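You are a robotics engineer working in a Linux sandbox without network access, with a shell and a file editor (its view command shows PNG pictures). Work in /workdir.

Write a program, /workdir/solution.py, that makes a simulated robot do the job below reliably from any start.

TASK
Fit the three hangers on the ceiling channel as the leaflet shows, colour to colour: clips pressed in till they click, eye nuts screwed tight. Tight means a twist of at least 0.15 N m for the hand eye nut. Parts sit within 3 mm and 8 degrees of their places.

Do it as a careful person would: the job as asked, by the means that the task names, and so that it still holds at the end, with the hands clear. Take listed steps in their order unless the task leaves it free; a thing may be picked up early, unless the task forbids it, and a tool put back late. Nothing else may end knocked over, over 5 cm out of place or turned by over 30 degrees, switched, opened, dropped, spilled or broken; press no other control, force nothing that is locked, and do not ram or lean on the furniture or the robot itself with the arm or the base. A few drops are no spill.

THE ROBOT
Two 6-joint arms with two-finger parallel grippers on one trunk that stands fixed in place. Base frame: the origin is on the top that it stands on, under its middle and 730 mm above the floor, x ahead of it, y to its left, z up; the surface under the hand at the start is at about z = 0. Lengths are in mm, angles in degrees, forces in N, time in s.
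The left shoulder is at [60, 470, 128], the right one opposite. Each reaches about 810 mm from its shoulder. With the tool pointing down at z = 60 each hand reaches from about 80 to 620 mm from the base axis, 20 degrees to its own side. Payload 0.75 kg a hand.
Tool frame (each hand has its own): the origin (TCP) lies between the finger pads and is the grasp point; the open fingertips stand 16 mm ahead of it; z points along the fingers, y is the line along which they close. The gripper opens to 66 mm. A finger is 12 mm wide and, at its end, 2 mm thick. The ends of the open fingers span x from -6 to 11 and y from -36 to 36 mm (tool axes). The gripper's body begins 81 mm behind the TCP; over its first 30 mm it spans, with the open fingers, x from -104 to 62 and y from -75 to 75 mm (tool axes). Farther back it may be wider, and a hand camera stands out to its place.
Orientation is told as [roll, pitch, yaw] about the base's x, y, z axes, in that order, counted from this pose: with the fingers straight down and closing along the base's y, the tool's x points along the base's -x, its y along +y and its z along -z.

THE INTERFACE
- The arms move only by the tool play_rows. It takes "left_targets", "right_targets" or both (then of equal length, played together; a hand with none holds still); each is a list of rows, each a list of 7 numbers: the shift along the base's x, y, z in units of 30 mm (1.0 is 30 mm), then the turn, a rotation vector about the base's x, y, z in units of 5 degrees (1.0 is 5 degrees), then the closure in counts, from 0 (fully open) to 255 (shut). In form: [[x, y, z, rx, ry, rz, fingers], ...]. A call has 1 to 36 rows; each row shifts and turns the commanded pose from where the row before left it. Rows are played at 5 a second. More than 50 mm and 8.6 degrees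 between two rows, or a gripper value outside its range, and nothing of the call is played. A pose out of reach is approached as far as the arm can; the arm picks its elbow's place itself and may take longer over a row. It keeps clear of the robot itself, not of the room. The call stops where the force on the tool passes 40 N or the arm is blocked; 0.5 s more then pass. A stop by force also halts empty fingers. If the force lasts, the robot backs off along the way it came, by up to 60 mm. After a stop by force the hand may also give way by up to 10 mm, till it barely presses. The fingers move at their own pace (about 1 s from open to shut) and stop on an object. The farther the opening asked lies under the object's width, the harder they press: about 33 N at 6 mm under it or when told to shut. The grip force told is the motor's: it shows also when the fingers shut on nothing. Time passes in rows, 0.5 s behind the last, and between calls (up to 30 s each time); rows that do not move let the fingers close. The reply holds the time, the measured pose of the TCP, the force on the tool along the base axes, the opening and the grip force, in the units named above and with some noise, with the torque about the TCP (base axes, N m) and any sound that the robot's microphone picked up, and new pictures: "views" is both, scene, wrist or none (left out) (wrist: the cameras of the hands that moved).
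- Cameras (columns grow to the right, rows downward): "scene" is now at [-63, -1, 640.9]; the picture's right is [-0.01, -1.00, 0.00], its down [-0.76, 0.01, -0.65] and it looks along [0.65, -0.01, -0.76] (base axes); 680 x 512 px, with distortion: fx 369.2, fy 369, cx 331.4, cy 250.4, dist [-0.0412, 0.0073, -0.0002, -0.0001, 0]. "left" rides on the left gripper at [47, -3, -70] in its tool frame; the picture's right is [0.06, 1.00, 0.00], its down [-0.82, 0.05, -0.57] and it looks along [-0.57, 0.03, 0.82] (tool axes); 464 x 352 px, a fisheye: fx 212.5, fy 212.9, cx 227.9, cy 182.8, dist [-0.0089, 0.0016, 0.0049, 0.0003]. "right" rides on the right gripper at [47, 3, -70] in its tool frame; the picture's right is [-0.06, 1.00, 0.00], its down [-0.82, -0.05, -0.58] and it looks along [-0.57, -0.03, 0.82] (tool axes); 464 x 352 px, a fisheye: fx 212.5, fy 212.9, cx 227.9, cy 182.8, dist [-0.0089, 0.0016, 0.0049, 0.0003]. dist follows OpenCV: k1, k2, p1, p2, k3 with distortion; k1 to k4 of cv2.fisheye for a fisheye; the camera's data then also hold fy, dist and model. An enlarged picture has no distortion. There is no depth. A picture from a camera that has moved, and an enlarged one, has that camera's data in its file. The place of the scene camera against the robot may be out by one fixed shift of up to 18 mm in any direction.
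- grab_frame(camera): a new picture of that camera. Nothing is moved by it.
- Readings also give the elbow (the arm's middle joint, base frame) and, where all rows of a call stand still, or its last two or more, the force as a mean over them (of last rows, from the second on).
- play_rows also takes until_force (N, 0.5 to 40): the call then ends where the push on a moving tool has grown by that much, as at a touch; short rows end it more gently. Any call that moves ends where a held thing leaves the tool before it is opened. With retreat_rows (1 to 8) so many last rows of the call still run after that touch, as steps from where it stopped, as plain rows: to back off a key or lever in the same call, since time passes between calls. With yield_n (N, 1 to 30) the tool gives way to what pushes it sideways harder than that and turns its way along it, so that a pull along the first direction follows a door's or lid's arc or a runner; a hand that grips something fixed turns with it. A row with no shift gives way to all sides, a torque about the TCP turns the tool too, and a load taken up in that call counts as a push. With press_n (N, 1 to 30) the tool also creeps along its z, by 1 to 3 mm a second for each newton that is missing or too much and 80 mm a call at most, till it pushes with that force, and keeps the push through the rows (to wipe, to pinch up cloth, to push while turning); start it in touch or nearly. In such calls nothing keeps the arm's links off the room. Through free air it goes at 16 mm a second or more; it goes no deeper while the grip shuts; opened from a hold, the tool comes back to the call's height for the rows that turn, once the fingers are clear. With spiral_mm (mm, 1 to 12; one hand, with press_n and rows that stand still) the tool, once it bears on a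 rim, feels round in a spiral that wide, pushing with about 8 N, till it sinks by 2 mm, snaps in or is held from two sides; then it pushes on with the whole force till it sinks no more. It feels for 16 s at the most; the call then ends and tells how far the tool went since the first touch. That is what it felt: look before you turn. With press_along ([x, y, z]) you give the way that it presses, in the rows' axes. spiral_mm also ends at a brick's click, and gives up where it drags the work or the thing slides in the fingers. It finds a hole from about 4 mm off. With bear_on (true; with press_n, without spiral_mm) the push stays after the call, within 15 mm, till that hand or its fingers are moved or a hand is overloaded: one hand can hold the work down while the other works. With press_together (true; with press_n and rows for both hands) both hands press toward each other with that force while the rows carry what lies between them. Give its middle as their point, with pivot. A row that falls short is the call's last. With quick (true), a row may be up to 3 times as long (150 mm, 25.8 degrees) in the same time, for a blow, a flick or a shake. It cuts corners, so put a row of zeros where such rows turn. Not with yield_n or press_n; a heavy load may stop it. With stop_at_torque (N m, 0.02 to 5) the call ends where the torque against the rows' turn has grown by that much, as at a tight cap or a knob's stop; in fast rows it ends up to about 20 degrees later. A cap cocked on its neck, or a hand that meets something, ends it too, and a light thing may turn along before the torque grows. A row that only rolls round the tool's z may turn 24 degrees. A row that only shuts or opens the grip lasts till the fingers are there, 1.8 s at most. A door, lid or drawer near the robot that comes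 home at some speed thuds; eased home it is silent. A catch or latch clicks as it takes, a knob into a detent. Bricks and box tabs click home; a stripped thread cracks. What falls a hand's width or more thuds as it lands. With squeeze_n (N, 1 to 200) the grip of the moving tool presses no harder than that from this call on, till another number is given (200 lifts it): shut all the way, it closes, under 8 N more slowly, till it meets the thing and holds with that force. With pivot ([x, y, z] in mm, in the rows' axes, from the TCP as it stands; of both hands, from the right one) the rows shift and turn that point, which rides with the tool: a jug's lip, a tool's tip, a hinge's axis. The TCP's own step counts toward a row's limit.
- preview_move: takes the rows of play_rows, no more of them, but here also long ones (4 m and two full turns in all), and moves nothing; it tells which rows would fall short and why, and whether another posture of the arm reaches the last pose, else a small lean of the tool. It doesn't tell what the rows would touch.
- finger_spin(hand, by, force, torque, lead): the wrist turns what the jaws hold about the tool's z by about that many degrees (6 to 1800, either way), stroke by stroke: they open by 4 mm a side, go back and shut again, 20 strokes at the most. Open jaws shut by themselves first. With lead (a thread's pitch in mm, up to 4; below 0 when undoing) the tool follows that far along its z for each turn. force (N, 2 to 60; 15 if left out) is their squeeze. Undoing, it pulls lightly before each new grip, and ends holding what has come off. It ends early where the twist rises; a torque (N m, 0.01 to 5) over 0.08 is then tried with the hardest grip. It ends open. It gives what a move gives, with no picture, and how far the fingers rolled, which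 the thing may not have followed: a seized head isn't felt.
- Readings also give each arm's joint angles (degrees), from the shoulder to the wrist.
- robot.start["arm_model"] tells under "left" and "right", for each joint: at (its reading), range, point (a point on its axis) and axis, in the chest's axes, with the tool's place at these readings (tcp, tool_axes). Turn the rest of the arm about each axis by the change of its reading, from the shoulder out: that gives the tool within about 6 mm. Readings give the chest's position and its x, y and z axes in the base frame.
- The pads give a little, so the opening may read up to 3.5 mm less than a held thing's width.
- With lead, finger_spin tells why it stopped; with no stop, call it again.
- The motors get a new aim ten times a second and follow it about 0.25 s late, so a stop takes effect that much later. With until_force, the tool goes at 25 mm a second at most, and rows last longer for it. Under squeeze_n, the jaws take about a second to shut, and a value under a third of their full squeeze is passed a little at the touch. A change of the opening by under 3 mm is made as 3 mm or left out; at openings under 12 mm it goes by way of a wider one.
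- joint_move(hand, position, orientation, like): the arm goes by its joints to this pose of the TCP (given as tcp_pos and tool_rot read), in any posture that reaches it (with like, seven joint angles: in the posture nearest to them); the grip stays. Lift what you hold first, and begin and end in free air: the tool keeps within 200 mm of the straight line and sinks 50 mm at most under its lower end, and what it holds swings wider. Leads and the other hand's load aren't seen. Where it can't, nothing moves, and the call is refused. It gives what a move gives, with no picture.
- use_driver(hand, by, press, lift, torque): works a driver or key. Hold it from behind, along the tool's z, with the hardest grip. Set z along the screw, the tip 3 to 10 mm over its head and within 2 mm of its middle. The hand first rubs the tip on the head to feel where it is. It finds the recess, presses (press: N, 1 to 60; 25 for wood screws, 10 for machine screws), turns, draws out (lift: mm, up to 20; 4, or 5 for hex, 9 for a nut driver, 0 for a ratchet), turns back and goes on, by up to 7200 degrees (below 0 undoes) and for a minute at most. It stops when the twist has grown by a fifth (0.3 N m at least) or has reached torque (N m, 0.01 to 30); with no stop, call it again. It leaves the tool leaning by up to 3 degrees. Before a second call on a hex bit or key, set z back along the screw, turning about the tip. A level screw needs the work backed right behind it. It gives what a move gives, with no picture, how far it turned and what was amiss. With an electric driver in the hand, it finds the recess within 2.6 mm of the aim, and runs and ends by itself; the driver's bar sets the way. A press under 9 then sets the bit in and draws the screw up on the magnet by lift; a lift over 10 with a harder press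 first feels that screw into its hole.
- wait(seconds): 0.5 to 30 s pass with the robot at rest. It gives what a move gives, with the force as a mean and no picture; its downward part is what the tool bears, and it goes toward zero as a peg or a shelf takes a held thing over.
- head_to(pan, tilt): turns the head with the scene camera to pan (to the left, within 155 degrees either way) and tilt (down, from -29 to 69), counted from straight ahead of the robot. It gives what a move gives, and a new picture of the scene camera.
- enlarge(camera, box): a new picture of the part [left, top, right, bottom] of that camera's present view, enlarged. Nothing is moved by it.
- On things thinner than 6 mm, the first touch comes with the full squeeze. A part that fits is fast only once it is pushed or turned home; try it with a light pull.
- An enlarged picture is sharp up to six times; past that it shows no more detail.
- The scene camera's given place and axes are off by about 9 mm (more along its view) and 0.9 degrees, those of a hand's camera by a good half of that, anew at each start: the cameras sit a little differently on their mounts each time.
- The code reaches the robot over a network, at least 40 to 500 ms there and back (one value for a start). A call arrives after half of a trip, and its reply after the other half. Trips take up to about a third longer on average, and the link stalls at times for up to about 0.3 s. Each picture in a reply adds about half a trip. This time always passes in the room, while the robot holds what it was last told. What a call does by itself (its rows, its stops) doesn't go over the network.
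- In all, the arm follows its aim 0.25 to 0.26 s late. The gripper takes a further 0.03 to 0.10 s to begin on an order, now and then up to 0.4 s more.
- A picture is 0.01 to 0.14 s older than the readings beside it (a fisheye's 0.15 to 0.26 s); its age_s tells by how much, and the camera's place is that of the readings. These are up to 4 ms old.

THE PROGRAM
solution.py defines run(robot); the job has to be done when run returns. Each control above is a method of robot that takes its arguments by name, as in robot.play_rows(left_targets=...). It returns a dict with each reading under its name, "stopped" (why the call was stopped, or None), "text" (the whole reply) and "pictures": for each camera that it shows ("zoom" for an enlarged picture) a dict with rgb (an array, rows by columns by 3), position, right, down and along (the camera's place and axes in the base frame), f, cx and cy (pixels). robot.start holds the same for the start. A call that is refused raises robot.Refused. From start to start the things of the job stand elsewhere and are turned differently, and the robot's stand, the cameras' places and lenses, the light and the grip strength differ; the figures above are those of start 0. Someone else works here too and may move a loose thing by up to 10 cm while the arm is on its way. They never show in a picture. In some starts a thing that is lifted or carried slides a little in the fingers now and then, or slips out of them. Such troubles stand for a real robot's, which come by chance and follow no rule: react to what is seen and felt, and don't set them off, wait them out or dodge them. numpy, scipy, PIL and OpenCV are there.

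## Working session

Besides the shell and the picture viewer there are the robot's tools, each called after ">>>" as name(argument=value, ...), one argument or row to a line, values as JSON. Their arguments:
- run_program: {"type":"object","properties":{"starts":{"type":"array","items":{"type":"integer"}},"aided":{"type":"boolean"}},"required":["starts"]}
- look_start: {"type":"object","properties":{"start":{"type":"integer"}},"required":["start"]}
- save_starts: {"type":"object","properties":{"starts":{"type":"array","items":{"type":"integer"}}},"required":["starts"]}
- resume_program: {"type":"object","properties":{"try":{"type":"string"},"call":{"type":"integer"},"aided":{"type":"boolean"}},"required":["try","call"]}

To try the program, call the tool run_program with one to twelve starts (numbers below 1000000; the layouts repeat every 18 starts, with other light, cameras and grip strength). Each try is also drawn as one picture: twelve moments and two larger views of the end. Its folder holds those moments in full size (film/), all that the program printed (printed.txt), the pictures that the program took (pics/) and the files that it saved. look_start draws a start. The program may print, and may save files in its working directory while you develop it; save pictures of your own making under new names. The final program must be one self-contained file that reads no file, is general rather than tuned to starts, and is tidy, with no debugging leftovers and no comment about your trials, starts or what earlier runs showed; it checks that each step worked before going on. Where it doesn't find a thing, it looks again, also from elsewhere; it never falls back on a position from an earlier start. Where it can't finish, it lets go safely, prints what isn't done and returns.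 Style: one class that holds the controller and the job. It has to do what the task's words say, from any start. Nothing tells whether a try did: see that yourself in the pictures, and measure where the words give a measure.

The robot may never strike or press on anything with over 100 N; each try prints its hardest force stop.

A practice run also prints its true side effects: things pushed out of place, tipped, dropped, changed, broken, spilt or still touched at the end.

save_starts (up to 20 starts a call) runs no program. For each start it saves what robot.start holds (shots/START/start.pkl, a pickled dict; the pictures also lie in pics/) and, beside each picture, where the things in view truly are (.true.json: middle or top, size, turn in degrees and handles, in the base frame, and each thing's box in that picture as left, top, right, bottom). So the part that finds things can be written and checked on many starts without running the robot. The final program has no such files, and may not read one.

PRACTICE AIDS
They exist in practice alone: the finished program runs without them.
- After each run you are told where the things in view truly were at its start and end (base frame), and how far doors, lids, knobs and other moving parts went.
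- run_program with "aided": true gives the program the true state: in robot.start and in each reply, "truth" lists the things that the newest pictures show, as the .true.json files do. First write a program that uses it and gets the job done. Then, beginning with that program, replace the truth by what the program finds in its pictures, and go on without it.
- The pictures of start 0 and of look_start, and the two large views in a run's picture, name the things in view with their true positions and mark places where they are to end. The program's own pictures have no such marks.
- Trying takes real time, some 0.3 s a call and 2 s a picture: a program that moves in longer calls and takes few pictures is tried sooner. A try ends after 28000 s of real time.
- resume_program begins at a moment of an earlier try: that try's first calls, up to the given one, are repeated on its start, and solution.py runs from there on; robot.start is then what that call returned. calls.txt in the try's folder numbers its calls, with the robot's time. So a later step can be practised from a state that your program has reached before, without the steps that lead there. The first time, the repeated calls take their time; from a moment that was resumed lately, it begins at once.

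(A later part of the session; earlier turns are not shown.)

```bash
cd /workdir; ls; wc -l src/*.py; cat src/a_geom.py src/b_board.py
```

```text
pics
runs
shots
solution.py
src
start0
work
  212 src/a_geom.py
  190 src/b_board.py
  160 src/c_shapes.py
  240 src/d_parts.py
  155 src/d_room.py
  626 src/e_robot.py
 1583 total
"""Fits three acoustic hangers (clip, rubber damper, eye nut) on a ceiling channel."""
from functools import lru_cache
from itertools import islice, product
from types import SimpleNamespace as Record

import cv2
import numpy as np
from scipy.optimize import least_squares
from scipy.spatial.transform import Rotation

# Lengths are in mm and angles in degrees. A pose is a 4 x 4 matrix in the base frame.
EX, EY, EZ = np.eye(3)
DOWN = np.diag([-1.0, 1.0, -1.0])
HANDS = ("right", "left")


# ---------------------------------------------------------------- poses

def turn(axis, angle=1.0):
    return cv2.Rodrigues(np.radians(np.asarray(axis, float) * angle))[0]


def turn_vector(matrix):
    return np.degrees(Rotation.from_matrix(matrix).as_rotvec())


def pose(rotation=np.eye(3), position=(0, 0, 0)):
    result = np.eye(4)
    result[:3, :3], result[:3, 3] = rotation, position
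    return result


def inverse(a):
    return pose(a[:3, :3].T, -a[:3, :3].T @ a[:3, 3])


def carry(a, points):
    return np.asarray(points, float) @ a[:3, :3].T + a[:3, 3]


def shifted(a, shift):
    return pose(a[:3, :3], a[:3, 3] + shift)


def nudged(a, step):
    """The pose shifted by step[:3] and turned about its own origin by step[3:]."""
    return pose(turn(step[3:]) @ a[:3, :3], a[:3, 3] + step[:3])


def gap(a, b):
    """The step that nudges a to b."""
    return np.r_[b[:3, 3] - a[:3, 3], turn_vector(b[:3, :3] @ a[:3, :3].T)]


def norm(v):
    return np.linalg.norm(v, axis=-1)


def unit(v):
    return v / (norm(v)[..., None] + 1e-12)


def angle_between(a, b):
    return np.degrees(np.arccos(np.clip(unit(a) @ unit(b), -1, 1)))


def swing(a, b):
    """The shortest rotation that takes direction a to direction b."""
    return turn(unit(np.cross(a, b)), angle_between(a, b))


def heading(v):
    return np.degrees(np.arctan2(v[1], v[0]))


def wrap(angle, period=360.0):
    return (angle + period / 2) % period - period / 2


def pointing_down(position, yaw=0.0):
    return pose(turn(EZ, yaw) @ DOWN, position)


# ---------------------------------------------------------------- the arms

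SHOULDER = {"left": np.array([60.0, 470.0, 128.0]), "right": np.array([60.0, -470.0, 128.0])}
AXES = np.array([EZ, EY, EY, EZ, EY, EZ])
LINKS = np.array([[0, 0, 0], [59.55, 0, 300], [0, 0, 200], [0, 0, 100], [0, 0, 104.7], [0, 0, 95]], float)
JOINT_LOW = np.array([-170, -100, 20, -165, 12, -171])
JOINT_HIGH = np.array([170, 67, 172, 165, 122, 171])
LINK_MASSES = ((1, (0, 0, 200), 0.8), (2, (0, 0, 100), 0.33), (3, (0, 0, 80), 0.41),
               (4, (0, 0, 60), 0.12), (5, (-15, 0, -20), 0.7))


def link_poses(hand, joints):
    """The poses of the six links and of the tool."""
    rotation, position, poses = np.eye(3), SHOULDER[hand], []
    for axis, link, angle in zip(AXES, LINKS, joints):
        rotation = rotation @ turn(axis, angle)
        poses.append(pose(rotation, position))
        position = position + rotation @ link
    return poses + [pose(rotation, position)]


def forward(hand, joints):
    return link_poses(hand, joints)[-1]


def backward(hand, tool):
    """The joint angles for a tool pose (elbow up, wrist bent forward), or None out of reach."""
    wrist = tool[:3, 3] - (LINKS[4, 2] + LINKS[5, 2]) * tool[:3, 2] - SHOULDER[hand]
    upper, lower = norm(LINKS[1]), LINKS[2, 2] + LINKS[3, 2]
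    crook = np.arctan2(LINKS[1, 0], LINKS[1, 2])
    cosine = (wrist @ wrist - upper ** 2 - lower ** 2) / (2 * upper * lower)
    if abs(cosine) > 1:
        return None
    bend = np.arccos(cosine)
    lift = np.arctan2(norm(wrist[:2]), wrist[2]) - np.arctan2(lower * np.sin(bend), upper + lower * cosine)
    arm = np.degrees([np.arctan2(wrist[1], wrist[0]), lift - crook, bend + crook])
    m = (turn(EZ, arm[0]) @ turn(EY, arm[1] + arm[2])).T @ tool[:3, :3]
    return np.r_[arm, np.degrees([np.arctan2(m[1, 2], m[0, 2]), np.arccos(np.clip(m[2, 2], -1, 1)),
                                  np.arctan2(m[2, 1], -m[2, 0])])]


def gravity_torques(hand, joints):
    links, torques = link_poses(hand, joints), np.zeros(6)
    for link, centre, mass in LINK_MASSES:
        at = carry(links[link], centre)
        for i in range(link + 1):
            arm, axis = at - links[i][:3, 3], links[i][:3, :3] @ AXES[i]
            torques[i] += (axis[1] * arm[0] - axis[0] * arm[1]) * mass * 9.81e-3
    return torques


# ---------------------------------------------------------------- pictures

def make_view(picture):
    u, _, vt = np.linalg.svd(np.array([picture["right"], picture["down"], picture["along"]]).T)
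    told = pose(u @ vt, picture["position"])
    rgb = np.ascontiguousarray(picture["rgb"])
    return Record(rgb=rgb, told=told, pose=told, size=np.array(rgb.shape[1::-1]), model=picture.get("model"),
                  focal=np.array([picture["f"], picture.get("fy", picture["f"])]),
                  centre=np.array([picture["cx"], picture["cy"]]), dist=picture.get("dist"),
                  smooth=cv2.GaussianBlur(rgb.astype(np.float32), (0, 0), 0.9), hidden=None)


def project(view, points):
    local = (np.asarray(points, float) - view.pose[:3, 3]) @ view.pose[:3, :3]
    flat, depth, k = local[..., :2], local[..., 2:], view.dist
    if view.model == "fisheye":
        radius = norm(flat)[..., None] + 1e-9
        angle = np.arctan2(radius, depth)
        flat = flat / radius * angle * np.polyval([k[3], k[2], k[1], k[0], 1], angle ** 2)
    else:
        flat = flat / np.maximum(depth, 1e-3)
        if view.model:
            flat = flat * np.polyval([k[1], k[0], 1], norm(flat)[..., None] ** 2)
    return flat * view.focal + view.centre


def on_plane(view, pixels, height):
    """Where the rays through pixels of an enlarged picture meet a level plane."""
    flat = (np.asarray(pixels, float) - view.centre) / view.focal
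    rays = np.concatenate([flat, np.ones_like(flat[..., :1])], -1) @ view.pose[:3, :3].T
    return view.pose[:3, 3] + rays * (height - view.pose[2, 3]) / rays[..., 2:]


def border_distance(view, pixels):
    return np.minimum(pixels, view.size - 1 - pixels).min(-1)


def sample(image, pixels):
    pixels = np.clip(pixels, -1e4, 1e4).astype(np.float32)
    if pixels.ndim == 2:
        return sample(image, pixels[None])[0]
    return cv2.remap(image, pixels[..., 0], pixels[..., 1], cv2.INTER_LINEAR, borderMode=cv2.BORDER_REPLICATE)


def grid(xs, ys, height):
    x, y = np.meshgrid(xs, ys, indexing="ij")
    return np.stack([x, y, np.full(x.shape, float(height))], -1)


def mosaic(views, points):
    """The colours that the views show at a grid of points, and which of them they show."""
    colours, best = np.zeros(points.shape[:2] + (3,), np.float32), np.zeros(points.shape[:2])
    for view in views:
        pixels = project(view, points)
        inside = border_distance(view, pixels)
        colours[inside > best] = sample(view.smooth, pixels)[inside > best]
        best = np.maximum(best, inside)
    return colours, best > 1


def blur(image, sigma):
    return cv2.GaussianBlur(image.astype(np.float32), (0, 0), sigma)


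def grow(mask, radius):
    disc = cv2.getStructuringElement(cv2.MORPH_ELLIPSE, (2 * radius + 1, 2 * radius + 1))
    return cv2.dilate(mask.astype(np.uint8), disc) > 0


def grain(colours, valid, fine, coarse):
    """The surface's texture, free of its lighting."""
    light = np.log(colours.mean(-1) + 6) * valid
    fine, coarse = (blur(light, s) / (blur(valid, s) + 1e-4) for s in (fine, coarse))
    return ((fine - coarse) * valid).astype(np.float32)


def peak_offset(before, at, after):
    return np.clip(0.5 * (before - after) / (before - 2 * at + after - 1e-9), -0.5, 0.5)


# ---------------------------------------------------------------- the board and its texture

BOARD_HALF, BOARD_TOP, CHANNEL_X = np.array([162.5, 420.0]), 15.0, -70.0


def woodiness(colours):
    """High on the light, yellow table and low on the brown board."""
    r, g, b = np.moveaxis(np.log(colours + 4), -1, 0)
    return g + 0.5 * (2 * g - r - b)


def board_outline():
    """Points round the board, in its own frame, and the way out of it at each."""
    t = np.linspace(-0.95, 0.95, 60)
    one, zero = np.ones_like(t), np.zeros_like(t)
    rim = np.vstack([np.c_[one, t, zero], np.c_[-one, t, zero], np.c_[t, one, zero], np.c_[t, -one, zero]])
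    outward = np.trunc(rim)
    points = rim * np.r_[BOARD_HALF, 0]
    points[outward[:, 0] >= 0, 2] = BOARD_TOP
    return points, outward


def find_board(views):
    """The rough pose of the board, and how clearly its outline shows."""
    cell = 3.0
    xs, ys = np.arange(0, 750, cell), np.arange(-800, 800, cell)
    colours, seen = mosaic(views, grid(xs, ys, BOARD_TOP))
    slopes = [np.clip(g, -0.03, 0.03) * ~grow(~seen, 4) for g in np.gradient(blur(woodiness(colours), 2))]
    points, outward = board_outline()
    best = (None, -np.inf)
    for yaw in np.arange(-24, 24.1, 1.5):
        for scale in (0.96, 1.0, 1.04):
            at = np.round((points @ turn(EZ, yaw).T)[:, :2] * scale / cell).astype(int)
            low, total = at.min(0), 0
            for slope, weight in zip(slopes, turn(EZ, yaw) @ outward.T):
                kernel = np.zeros(at.max(0) - low + 1, np.float32)
                kernel[tuple((at - low).T)] = weight / (0.03 * len(at))
                total = total + cv2.matchTemplate(slope.astype(np.float32), kernel, cv2.TM_CCORR)
            i, j = np.unravel_index(total.argmax(), total.shape)
            if total[i, j] > best[1]:
                best = (pose(turn(EZ, yaw), (xs[i - low[0]], ys[j - low[1]], 0)), total[i, j])
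    return best


def camera_from_board(views, board):
    """Corrects the pose that the views share by the board's known size; gives the share of its outline that fits."""
    points, outward = board_outline()
    clear = (outward[:, 0] < 1) | (np.abs(points[:, 1]) > 240)
    points, outward = points[clear], outward[clear]
    points, along = carry(board, points), np.cross(EZ, outward) @ board[:3, :3].T
    start, step, found = views[0].pose, np.zeros(6), []

    def misfit(trial):
        for each in views:
            each.pose = nudged(start, trial)
        return np.concatenate([((project(v, p) - px) * n).sum(1) for v, p, px, n in found])

    for reach in (36, 24, 16, 10, 6, 4, 3):
        found.clear()
        for view in views:
            use = border_distance(view, project(view, points)) > reach + 4
            if not use.any():
                continue
            px = project(view, points[use])
            tangent = unit(project(view, points[use] + along[use]) - px)
            normal, offsets = tangent[:, ::-1] * [-1, 1], np.arange(-reach, reach + 0.1, 0.5)
            line = px[:, None] + normal[:, None] * offsets[:, None]
            profile = np.mean([sample(view.smooth, line + k * tangent[:, None]) for k in (-4, -2, 0, 2, 4)], 0)
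            shade = (profile / (profile.mean(1, keepdims=True) + 4)) @ [-1, 3.6, -2]
            rise = np.gradient(cv2.GaussianBlur(shade, (25, 1), min(reach / 3, 4), sigmaY=0.01), axis=1)
            row, i = np.arange(len(px)), rise[:, 1:-1].argmax(1) + 1
            at = offsets[i] + 0.5 * peak_offset(rise[row, i - 1], rise[row, i], rise[row, i + 1])
            found.append((view, points[use], px + normal * at[:, None], normal))
        step = least_squares(misfit, step, loss="cauchy", f_scale=reach / 6, x_scale=[10, 10, 10, 1, 1, 1]).x
        errors = misfit(step)
    return np.mean(np.abs(errors) < 1.5)


def beyond_board(board, points):
    """How far points lie outside the board's outline; negative over the board."""
    return (np.abs(carry(inverse(board), points)[..., :2]) - BOARD_HALF).max(-1)


def ground(board, points):
    return np.where(beyond_board(board, points) < 0, BOARD_TOP, 0.0)


def make_map(views, board):
    """The texture of board and table, millimetre by millimetre."""
    points = carry(board, grid(np.arange(-330, 330), np.arange(-560, 640), 0))
    points[..., 2] = ground(board, points)
    colours, seen = mosaic(views, points)
    x, y, _ = np.moveaxis(carry(inverse(board), points), -1, 0)
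    outside = beyond_board(board, points)
    flat = (outside < -3) | (outside > 18)
    flat &= ~((np.abs(x + 65) < 42) & (np.abs(y) < 200)) & ~((x > 158) & (np.abs(y) < 270))
    return Record(points=points, valid=seen & flat, grain=grain(colours, seen & flat, 1.2, 6))


def match_texture(chart, view, stride, half, reach):
    """Patches of a hand camera's picture that are found again in the map: their places and pixels."""
    points, valid = chart.points[::stride, ::stride], chart.valid[::stride, ::stride]
    rays = view.pose[:3, 3] - points
    steep = rays[..., 2] > 0.38 * norm(rays)
    if not steep.any():
        return np.zeros((0, 3)), np.zeros((0, 2))
    rows, cols = np.nonzero(steep)
    part = np.s_[max(rows.min() - reach, 0):rows.max() + reach, max(cols.min() - reach, 0):cols.max() + reach]
    points, pixels = points[part], project(view, points[part])
    valid = valid[part] & steep[part] & (border_distance(view, pixels) > 1) & (norm(pixels - view.centre) < 228)
    valid &= sample(view.hidden, pixels) == 0
    seen = grain(sample(view.smooth if stride > 1 else view.rgb, pixels), valid, 1.2 / stride ** 0.5, 6 / stride)
    known = (blur(chart.grain, 0.65 * stride) if stride > 1 else chart.grain)[::stride, ::stride][part]
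    known = cv2.copyMakeBorder(known, reach, reach, reach, reach, cv2.BORDER_CONSTANT)
    whole = cv2.erode(valid.astype(np.uint8), np.ones((2 * half + 1,) * 2, np.uint8), borderValue=0)
    spacing = half if whole.sum() > 150 * half ** 2 else half // 2
    places, found = [], []
    for i, j in np.argwhere(whole[::spacing, ::spacing]) * spacing:
        window = known[i - half:i + half + 2 * reach + 1, j - half:j + half + 2 * reach + 1]
        score = cv2.matchTemplate(window, seen[i - half:i + half + 1, j - half:j + half + 1], cv2.TM_CCOEFF_NORMED)
        p, q = np.unravel_index(score.argmax(), score.shape)
        if score[p, q] > 0.5 and 0 < p < 2 * reach and 0 < q < 2 * reach:
            di = p - reach + peak_offset(*score[p - 1:p + 2, q])
            dj = q - reach + peak_offset(*score[p, q - 1:q + 2])
            places.append(points[i, j] + di * unit((points[1, 0] - points[0, 0]) * [1, 1, 0]) * stride
                          + dj * unit((points[0, 1] - points[0, 0]) * [1, 1, 0]) * stride)
            found.append(pixels[i, j])
    return np.reshape(places, (-1, 3)), np.reshape(found, (-1, 2))


def locate_camera(chart, view, lost):
    """Corrects a hand camera's pose by the texture; gives the pose's covariance, or None if it isn't found."""
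    start = view.pose
    stages = ((2, 14, 32, (24, 10, 4, 2)), (2, 12, 8, (4, 2))) if lost else ()
    for stride, half, reach, scales in stages + ((1, 14, 7, (2, 0.7)), (1, 14, 3, (0.4,))):
        places, pixels = match_texture(chart, view, stride, half, reach)
        if len(places) < 15:
            view.pose = start
            return None
        before, step = view.pose, np.zeros(6)

        def misfit(trial):
            view.pose = nudged(before, trial)
            return np.r_[(project(view, places) - pixels).ravel(), trial / [30, 30, 30, 8, 8, 8]]

        for scale in scales:
            solved = least_squares(misfit, step, loss="cauchy", f_scale=scale, x_scale=[3, 3, 3, 1, 1, 1])
            step = solved.x
        errors = norm(misfit(step)[:-6].reshape(-1, 2))
    if np.sum(errors < 1) < max(15, 0.55 * len(errors)):
        view.pose = start
        return None
    return np.linalg.inv(solved.jac.T @ solved.jac) * (2 * np.median(errors)) ** 2


# ---------------------------------------------------------------- the arms' true poses

# Spreads of: the shoulder's place, the joints' zeros, their sag per N m, the camera's place and turn on its mount.
ERROR_SPREAD = np.array([20, 20, 2] + [2.0] * 6 + [0.01, 0.03, 0.1, 0.3, 0.3, 0.05] + [4, 4, 6] + [0.6] * 3)
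SIGHTING_NOISE = np.diag(np.array([0.25] * 3 + [0.07] * 3) ** 2)


def true_tool(hand, errors, joints, torques=None):
    torques = gravity_torques(hand, joints) if torques is None else torques
    return shifted(forward(hand, joints + errors[3:9] + errors[9:15] * torques), errors[:3])


def true_mount(mount, errors):
    return mount @ nudged(np.eye(4), errors[15:])


def joints_for(hand, errors, tool):
    """The joint readings at which the tool truly has this pose, or None out of reach."""
    joints = backward(hand, shifted(tool, -errors[:3]))
    if joints is None:
        return None
    joints = joints - errors[3:9]
    return joints - errors[9:15] * gravity_torques(hand, joints)


def fit_errors(hand, mount, sightings, errors):
    """The arm's errors that explain best where its camera was seen to be."""
    def misfit(trial):
        camera = true_mount(mount, trial)
        gaps = [s.weight @ gap(true_tool(hand, trial, s.joints, s.torques) @ camera, s.camera) for s in sightings]
        return np.concatenate(gaps + [trial / ERROR_SPREAD])

    return least_squares(misfit, errors, loss="soft_l1", f_scale=2, x_scale=ERROR_SPREAD, max_nfev=12, ftol=1e-4).x
```

```bash
cd /workdir; cat src/c_shapes.py src/d_parts.py
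```

```text
# ---------------------------------------------------------------- shapes, and fitting them to pictures

def circle(count):
    angles = np.arange(count) * 2 * np.pi / count
    return np.c_[np.cos(angles), np.sin(angles), np.zeros(count)]


CORNERS = np.array(list(np.ndindex(2, 2, 2))) * 2.0 - 1


# A shape is a list of solids. A solid's pieces are the corners of the convex bodies that make it up.

def rod(radius, low, high, paint="metal", bore=0.0, floor=-np.inf):
    pieces = np.vstack([circle(16) * radius + EZ * z for z in (low, high)])[None]
    return Record(form="rod", radius=radius, low=low, high=high, paint=paint, bore=bore, floor=floor, pieces=pieces)


def block(low, high, paint="metal"):
    middle, half = np.add(low, high) / 2, np.abs(np.subtract(high, low)) / 2
    return Record(form="block", middle=middle, half=half, paint=paint, pieces=(middle + CORNERS * half)[None])


def ring(radius, wire, height):
    cuts = np.array([EZ * height + out * radius + wire * np.array([out, -out, EY, -EY])
                     for out in circle(12)[:, [0, 2, 1]]])
    pieces = np.concatenate([cuts, np.roll(cuts, 1, 0)], 1)
    return Record(form="ring", radius=radius, wire=wire, height=height, paint="metal", pieces=pieces)


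def corners_of(shape):
    return np.vstack([solid.pieces.reshape(-1, 3) for solid in shape])


def middle_of(shape):
    corners = corners_of(shape)
    return (corners.min(0) + corners.max(0)) / 2


def distance_to(shape, points):
    """How far points in a shape's frame lie outside it; negative inside."""
    x, y, z = np.moveaxis(points, -1, 0)
    off_axis, nearest = np.hypot(x, y), np.inf
    for solid in shape:
        if solid.form == "block":
            beyond = np.abs(points - solid.middle) - solid.half
            distance = norm(np.maximum(beyond, 0)) + np.minimum(beyond.max(-1), 0)
        elif solid.form == "ring":
            distance = np.hypot(np.hypot(x, z - solid.height) - solid.radius, y) - solid.wire
        else:
            distance = np.maximum(off_axis - solid.radius, np.maximum(solid.low - z, z - solid.high))
            if solid.bore:
                distance = np.maximum(distance, np.minimum(solid.bore - off_axis, z - solid.floor))
        nearest = np.minimum(nearest, distance)
    return nearest


def edges_of(solid, eye):
    """Points on the edges and outlines of a solid as seen from an eye, and the edges' directions."""
    def straight(a, b):
        count = int(min(norm(b - a) / 1.5, 30)) + 1
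        return a + (b - a) * ((np.arange(count) + 1.0) / (count + 1))[:, None], np.tile(unit(b - a), (count, 1))

    if solid.form == "block":
        corners = solid.pieces[0]
        return [straight(corners[i], corners[i | bit]) for i in range(8) for bit in (1, 2, 4) if not i & bit]
    if solid.form == "ring":
        out = circle(40)[:, [0, 2, 1]]
        middles, along = out * solid.radius + EZ * solid.height, np.cross(EY, out)
        return [(middles + side * solid.wire * unit(np.cross(along, middles - eye)), along) for side in (-1, 1)]
    rims = [(solid.radius, solid.low), (solid.radius, solid.high)] + [(solid.bore, solid.high)] * bool(solid.bore)
    edges = [(circle(int(12 + 3 * r)) * r + EZ * z, np.cross(EZ, circle(int(12 + 3 * r)))) for r, z in rims]
    spread = np.degrees(np.arccos(min(solid.radius / (norm(eye[:2]) + 1e-6), 1)))
    for side in (-1, 1):
        foot = turn(EZ, heading(eye) + side * spread) @ EX * solid.radius
        edges.append(straight(foot + EZ * solid.low, foot + EZ * solid.high))
    return edges


def visible_edges(shape, place, view, screens=()):
    """The points of a shape's edges that show in a view, in its own frame, with their directions and solids."""
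    eye = carry(inverse(place), view.pose[:3, 3])
    edges = [(p, t, np.full(len(p), i)) for i, solid in enumerate(shape) for p, t in edges_of(solid, eye)]
    points, along, solids = (np.concatenate(column) for column in zip(*edges))
    pixels = project(view, carry(place, points))
    shows = (border_distance(view, pixels) > 3) & (np.abs((unit(points - eye) * along).sum(1)) < 0.93)
    if view.hidden is not None:
        shows &= sample(view.hidden, pixels) == 0
    points, along, solids = points[shows], along[shows], solids[shows]
    rays = points[:, None] + unit(eye - points)[:, None] * np.r_[0.5, 1:8, 8:62:2][:, None]
    shows = distance_to(shape, rays).min(1, initial=1) > -0.15
    for other, other_place in screens:
        shows &= distance_to(other, carry(inverse(other_place) @ place, rays)).min(1, initial=1) > 0.3
    return points[shows], along[shows], solids[shows]


def find_edges(view, points, along, reach):
    """The picture's edges within reach (mm) of points: their pixels, normals and strengths, and pixels per mm."""
    pixels = project(view, points)
    tangent = unit(project(view, points + 0.5 * along) - pixels)
    normal, scale = tangent[:, ::-1] * [-1, 1], view.focal[0] / np.median(norm(points - view.pose[:3, 3]))
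    step = max(0.5, reach * scale / 14)
    offsets = np.arange(-1, 1.001, 1 / np.ceil(reach * scale / step + 2)) * (reach * scale + 2 * step)
    line = pixels[:, None] + normal[:, None] * offsets[:, None]
    profile = np.mean([sample(view.smooth, line + k * max(step, 1) * tangent[:, None]) for k in (-1.5, 0, 1.5)], 0)
    slope = np.gradient(np.log(profile + 12), axis=1)
    shade = slope.mean(-1, keepdims=True)
    strength = np.sqrt(shade[..., 0] ** 2 + 6 * norm(slope - shade) ** 2)
    peaks = (strength[:, 1:-1] >= strength[:, :-2]) & (strength[:, 1:-1] > strength[:, 2:])
    liking = np.minimum(strength[:, 1:-1], 0.12) * peaks / (1 + (offsets[1:-1] / (0.6 * reach * scale)) ** 2)
    row, i = np.arange(len(points)), liking.argmax(1) + 1
    at = offsets[i] + (offsets[1] - offsets[0]) * peak_offset(*(strength[row, i + k] for k in (-1, 0, 1)))
    return pixels + normal * at[:, None], normal, np.where(liking.max(1) > 0, strength[row, i], 0), scale


def fit_edges(shape, place, looks, spread, reaches, screens=()):
    """Fits a shape to views. Spread is how far its place is trusted: along, then about the base axes.

    Gives the place, and the share of the shape's edges that lie on edges of the pictures."""
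    centre = carry(place, middle_of(shape))
    step, share = np.zeros(6), 0.0

    def moved(trial):
        return nudged(pose(position=centre), trial) @ shifted(place, -centre)

    for reach in reaches:
        at, found = moved(step), []
        for view in looks:
            points, along, _ = visible_edges(shape, at, view, screens)
            if len(points) > 8:
                pixels, normals, strength, scale = find_edges(view, carry(at, points), along @ at[:3, :3].T, reach)
                blur_px = max(reach * scale / 4, 0.5)
                found.append((view, points, pixels, normals, np.minimum(strength / 0.04, 1), blur_px, scale))
        if not found:
            return place, 0.0

        def misses(trial):
            return [((project(view, carry(moved(trial), points)) - pixels) * normals).sum(1)
                    for view, points, pixels, normals, *_ in found]

        def misfit(trial):
            soft = [0.4 * weight * np.sign(miss) * np.sqrt(np.log1p((miss / blur_px) ** 2))
                    for miss, (*_, weight, blur_px, _) in zip(misses(trial), found)]
            return np.concatenate(soft + [trial / spread])

        step = least_squares(misfit, step, x_scale=np.minimum(spread, 1), max_nfev=8, ftol=1e-3).x
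        share = np.mean([np.mean((np.abs(miss) < max(0.35 * scale, 0.7)) * weight)
                         for miss, (*_, weight, _, scale) in zip(misses(step), found)])
    return moved(step), share


def silhouette(shape, place, view):
    """A picture of a shape: 1 where it is metal and 2 where it is coloured."""
    picture, eye = np.zeros(view.size[::-1], np.uint8), carry(inverse(place), view.pose[:3, 3])
    for solid in sorted(shape, key=lambda s: -abs(eye[2] - s.pieces[..., 2].mean())):
        for pixels in project(view, carry(place, solid.pieces)):
            hull = cv2.convexHull((np.clip(pixels, -3000, 3000) * 8).astype(np.int32))
            cv2.fillConvexPoly(picture, hull, 1 if solid.paint == "metal" else 2, shift=3)
    return picture


# ---------------------------------------------------------------- the parts, and finding them

# A part's z is its axis, from its foot up. A seat's x runs along the channel, from the board under the mark's middle.
SHAPES = {
    "clip": [block((-19.75, -16.8, 0.2), (19.75, 16.8, 18.7)), rod(19.35, 18.7, 32.7, "colour", 15.7, 22),
             rod(3.05, 22, 56.7), rod(2.1, 56.7, 57.7)],
    "damper": [rod(15, 2.5, 9.6, "colour"), rod(15, 16.4, 23.5, "colour"), rod(13.7, 0, 26, "colour", 3.6)],
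    "nut": [rod(12, 0, 3.1), rod(7, 3.1, 20.9), rod(3.05, 20.9, 51), ring(11.9, 3, 65)]}
SEAT = [block((-12, -12, 1.1), (12, 12, 1.2), "colour")] + [solid for s in (-1, 1) for solid in (
    block((s * 21.25, -8, 1.2), (s * 22.75, 8, 4.2)), block((-45, s * 17.8, 17), (45, s * 22.5, 18)),
    block((-45, s * 21, 0), (45, s * 22.5, 17)))]
COLOURS = ("green", "blue", "red")
STACK = {"clip": 1.2, "damper": 22.0, "nut": 48.0}  # the height of a fitted clip over its seat, and of the others over it
ENTRY = {"clip": 17.0, "damper": 35.7, "nut": 9.7}  # how high over its place a part first meets the hanger
GRIP_HEIGHT = {"clip": 24, "damper": 29, "nut": 67}
# How a part can rest: its tilt, its roll about its axis, the height of its middle, and the turn that repeats its look.
RESTS = {"clip": ((0, 0, 29, 180), (81, 90, 21, 360), (90, 0, 20, 360)),
         "damper": ((0, 0, 13, 15), (90, 0, 15, 180)),
         "nut": ((0, 0, 40, 180), (97, 90, 7, 360))}


def hanger_shape(count):
    """A clip, with its damper if count is 2."""
    damper = [rod(s.radius, s.low + STACK["damper"], s.high + STACK["damper"], s.paint, s.bore) for s in SHAPES["damper"]]
    return SHAPES["clip"] + damper * (count > 1)


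def resting(kind, rest, yaw, middle):
    rotation = turn(EZ, yaw) @ turn(EY, rest[0]) @ turn(EZ, rest[1])
    return pose(rotation, middle - rotation @ middle_of(SHAPES[kind]))


def tilt_of(place):
    return angle_between(place[:3, 2], EZ)


def paint_evidence(colours):
    """For each paint, from -1 to 1, how surely each pixel shows it."""
    r, g, b = np.moveaxis(np.log(colours + 6), -1, 0)
    leads = {"green": 2 * g - r - b - 0.5, "blue": b - r - 0.3, "red": np.minimum(r + b - 2 * g - 0.35, r - b - 0.5),
             "cloth": np.minimum(r - b - 0.95, 0.3 - np.abs(r + b - 2 * g))}
    return {paint: np.clip(lead / 0.15, -1, 1) for paint, lead in leads.items()}


def edge_field(image, full):
    """Each edge as a vector of twice its angle, of length 1 from a slope of full on."""
    dy, dx = np.gradient(image, axis=(0, 1))
    field = np.stack([(dx * dx - dy * dy).sum(-1), (2 * dx * dy).sum(-1)], -1)
    size = norm(field)[..., None] + 1e-9
    return field / size * np.minimum(np.sqrt(size) / full, 1)


def evidence_in(view, screens):
    """What a close-up shows of the paints, of metal and of edges, but for the known things that screen it."""
    evidence, light = paint_evidence(view.smooth), np.log(view.smooth + 12)
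    around = np.log(cv2.medianBlur(view.smooth.astype(np.uint8), 61) + 12.0)
    r, g, b = np.moveaxis(light - around, -1, 0)
    grey = np.clip((b - r) / 0.05 - 1 + np.clip(g / 0.2, 0, 1.5), -1, 1)
    evidence["metal"] = np.minimum(grey, -np.max(list(evidence.values()), 0))
    evidence["edges"] = blur(edge_field(light, 0.12), 0.8)
    for image in evidence.values():
        image[~view.seen] = 0
    for shape, place, colour in screens:
        covered = grow(silhouette(shape, place, view), 2)
        for paint in {"metal", "edges", colour or "metal"}:
            evidence[paint][covered] = 0
    return evidence


def close_up(views, target, half=75):
    """A picture made from views with one eye, that looks at a target with one pixel to the millimetre."""
    eye = views[0].pose[:3, 3]
    aimed = pose(swing(views[0].pose[:3, 2], target - eye) @ views[0].pose[:3, :3], eye)
    distance, span = norm(target - eye), np.arange(-half, half + 1)
    view = Record(pose=aimed, size=np.array([len(span)] * 2), model=None, dist=None, hidden=None,
                  focal=np.array([distance] * 2), centre=np.array([half, half], float))
    points = carry(aimed, grid(span, span, distance).swapaxes(0, 1))
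    view.smooth, view.seen = mosaic(views, points)
    if views[0].hidden is not None:
        view.seen &= sample(views[0].hidden, project(views[0], points)) == 0
    view.seen = ~grow(~view.seen, 2)
    return view


def best_rests(view, evidence, kind, colour, board, reach):
    """For each way that a part can rest, the place near the middle of a close-up that explains it best."""
    maps = np.dstack([evidence[colour or "metal"], evidence["metal"], evidence["edges"]]).astype(np.float32)
    maps = cv2.copyMakeBorder(maps, *[reach] * 4, cv2.BORDER_CONSTANT)
    parts = []
    for rest in RESTS[kind]:
        height = ground(board, carry(view.pose, EZ * view.focal[0])) + rest[2]
        best = Record(kind=kind, colour=colour, on=None, share=-1)
        for yaw in np.arange(0, rest[3], 6 if kind == "nut" else 12):
            picture = silhouette(SHAPES[kind], resting(kind, rest, yaw, on_plane(view, view.centre, height)), view)
            x, y, w, h = cv2.boundingRect(grow(picture, 3).astype(np.uint8))
            picture = picture[y:y + h, x:x + w]
            rim = grow(picture, 3) & ~grow(picture, 1)
            masks = np.dstack([picture == 2, picture == 1]).astype(float)
            outline = edge_field(blur(masks, 0.8), 0.45)
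            model = np.dstack([masks[..., 0] - rim * bool(colour), 0.4 * masks[..., 1] - 0.4 * rim, 2.5 * outline])
            scores = cv2.matchTemplate(maps[y:y + h + 2 * reach, x:x + w + 2 * reach], model.astype(np.float32),
                                       cv2.TM_CCORR) / np.abs(model).sum()
            if scores.max() > best.share:
                pixel = np.array(np.unravel_index(scores.argmax(), scores.shape))[::-1] - reach + view.centre
                middle = on_plane(view, pixel, ground(board, on_plane(view, pixel, height)) + rest[2])
                best.share, best.place = scores.max(), resting(kind, rest, yaw, middle)
        parts.append(best)
    return parts


def refit(views, part, reaches):
    """Fits a resting part to the views' edges. Only a near camera can tell its height."""
    near = norm(views[0].pose[:3, 3] - part.place[:3, 3]) < 300
    lean = 0.7 if tilt_of(part.place) < 3 else 4
    spread = np.array([5, 5, 4 if near else 0.3, lean, lean, 10])
    part.place, edges = fit_edges(SHAPES[part.kind], part.place, views, spread, reaches + (0.8, 0.5) * bool(near))
    return edges


def best_part(views, view, kind, colour, board, screens, known=None):
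    """The part's likeliest place near the middle of a close-up, fitted to the views' edges, and how well it fits."""
    evidence = evidence_in(view, screens)
    parts = best_rests(view, evidence, kind, colour, board, 30)
    most = max(part.share for part in parts)
    if known is not None:
        parts.append(Record(kind=kind, colour=colour, on=None, share=most, place=known))
    for part in parts:
        part.fit = part.edges = 0.0
        if part.share > max(most - 0.1, 0.2):
            edges = part.edges = refit(views, part, (3.5, 2, 1.2))
            painted = evidence[colour][silhouette(SHAPES[kind], part.place, view) == 2].mean() if colour else 1
            part.fit = (edges + part.share) / 2 * np.clip(painted + 0.3, 0, 1)
    return max(parts, key=lambda part: part.fit)


def likeliest(shape, places, view, count):
    """Of many places for a shape, those at which its edges run best along the edges of a picture."""
    points, along, _ = visible_edges(shape, places[0], Record(**{**vars(view), "hidden": None}))
    scale = view.focal[0] / norm(places[0][:3, 3] - view.pose[:3, 3])
    field = blur(edge_field(np.log(view.smooth + 12), 0.04) * (view.hidden == 0)[..., None], 0.7 * scale)

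    def score(place):
        pixels = project(view, carry(place, points))
        x, y = unit(project(view, carry(place, points + 0.5 * along)) - pixels).T
        return np.sum(sample(field, pixels) * np.c_[y * y - x * x, -2 * x * y] * (border_distance(view, pixels) > 0)[:, None])

    return sorted(places, key=score)[-count:]


def find_grip(shape, grip, view):
    """How a part sits between the fingers, where it may have slid or swung; all in the tool's frame."""
    spread = np.array([1, 0.3, 1, 0.7, 1.5, 0.7])
    stayed = fit_edges(shape, grip, [view], spread, (2, 1.2, 0.8, 0.5))
    if stayed[1] > 0.8:
        return stayed
    slides = product(range(-10, 11, 2), range(-8, 21, 3), range(-30, 31, 5))
    places = [grip] + [pose(turn(EY, swung), (x, 0, z)) @ grip for x, z, swung in slides]
    slid = max((fit_edges(shape, place, [view], 2 * spread, (2, 1.2, 0.8, 0.5))
                for place in likeliest(shape, places, view, 6)), key=lambda found: found[1])
    return slid if slid[1] > stayed[1] + 0.1 else stayed


def blobs(mask, points, least):
    """Points spread over the larger patches of a mask."""
    _, labels, stats, _ = cv2.connectedComponentsWithStats(mask.astype(np.uint8))
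    seeds = []
    for label in np.nonzero(stats[1:, 4] >= least)[0] + 1:
        patch = points[labels == label]
        while len(patch) >= least:
            seeds.append(patch[norm(patch - patch[norm(patch - patch.mean(0)).argmax()]) < 85].mean(0))
            patch = patch[norm(patch - seeds[-1]) > 48]
    return seeds


def overview_of(views, board, screens):
    """The evidence over the whole place of work, and where each of its pixels lies at a part's height."""
    overview = close_up(views, carry(board, (-20, 30, 30)), 600)
    at = on_plane(overview, grid(*[np.arange(overview.size[0])] * 2, 0).swapaxes(0, 1)[..., :2], 28)
    x, y, _ = np.moveaxis(carry(inverse(board), at), -1, 0)
    overview.seen &= (beyond_board(board, at) < 220) & ((x < 185) | (np.abs(y) > 240)) & (y > -510)
    return overview, evidence_in(overview, screens), at


def find_parts(views, board, wanted, screens):
    """The loose parts that the scene camera's views show; wanted lists their kinds and colours."""
    _, evidence, at = overview_of(views, board, screens)
    evidence["metal"] = np.minimum(blur(evidence["metal"], 1), 3 * blur(norm(evidence["edges"]), 3) - 1)
    trials = [Record(kind=kind, colour=colour, view=close_up(views, seed), part=None)
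              for kind, colour in dict.fromkeys(wanted)
              for seed in blobs(evidence[colour or "metal"] > 0.2, at, 120 if colour else 200)]
    parts, wanted, screens = [], list(wanted), list(screens)
    for colours in (COLOURS, (None,)):
        while True:
            left = [trial for trial in trials if (trial.kind, trial.colour) in wanted and trial.colour in colours]
            for trial in left:
                trial.part = trial.part or best_part(views, trial.view, trial.kind, trial.colour, board, screens)
            part = max((trial.part for trial in left), key=lambda p: p.fit, default=None)
            if part is None or part.fit < 0.32:
                break
            parts.append(part)
            middle = carry(part.place, middle_of(SHAPES[part.kind]))
            part.views = [max(views, key=lambda view: border_distance(view, project(view, middle)))]
            wanted.remove((part.kind, part.colour))
            screens.append((SHAPES[part.kind], part.place, part.colour))
            for trial in left:
                if norm(trial.part.place[:3, 3] - part.place[:3, 3]) < 80 and trial.colour == part.colour:
                    trial.part = None
    return parts


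def find_seats(views, board):
    """The seat in the channel at each coloured mark that shows."""
    points = carry(board, grid(CHANNEL_X + np.arange(-6, 12), np.arange(-175, 175), BOARD_TOP + 1.2))
    evidence, seats = paint_evidence(mosaic(views, points)[0]), {}
    for colour in COLOURS:
        share = np.clip(evidence[colour], 0, 1).mean(0)
        score = np.convolve(share, np.r_[[-1] * 6, [1] * 25, [-1] * 6] / 25, "same")
        if score.max() > 0.4:
            middle = carry(board, (CHANNEL_X, np.convolve(score, np.ones(5), "same").argmax() - 175, BOARD_TOP))
            seats[colour] = pose(board[:3, :3] @ turn(EZ, 90), middle)
    return seats


def find_leaflet(view, board):
    """The pose of the foot of the leaflet that leans back behind the board; it is less yellow than the table."""
    foot = board @ pose(turn(EY, 19), (BOARD_HALF[0] + 2, 0, 0))
    colours = np.log(mosaic([view], carry(foot, grid(np.arange(30, 90), np.arange(-340, 341), 0)[..., ::-1]))[0] + 6)
    yellow = np.median(colours @ [0, 1.3, -1], 0)
    score = np.convolve(yellow, np.r_[[1] * 20, [-1] * 20, [0] * 371, [-1] * 20, [1] * 20], "valid")
    return foot @ pose(position=(score.argmax() - len(score) // 2) * EY)


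def find_cloth(views, board, screens):
    """Blocks that cover the cloth beside the board."""
    _, evidence, at = overview_of(views, board, screens)
    cloth = cv2.erode((evidence["cloth"] > 0).astype(np.uint8), np.ones((7, 7))) > 0
    cells = np.unique(np.round(at[cloth & (beyond_board(board, at) > 0)][:, :2] / 30), axis=0) * 30
    return [[block((x - 15, y - 15, 0), (x + 15, y + 15, 40))] for x, y in cells]
```

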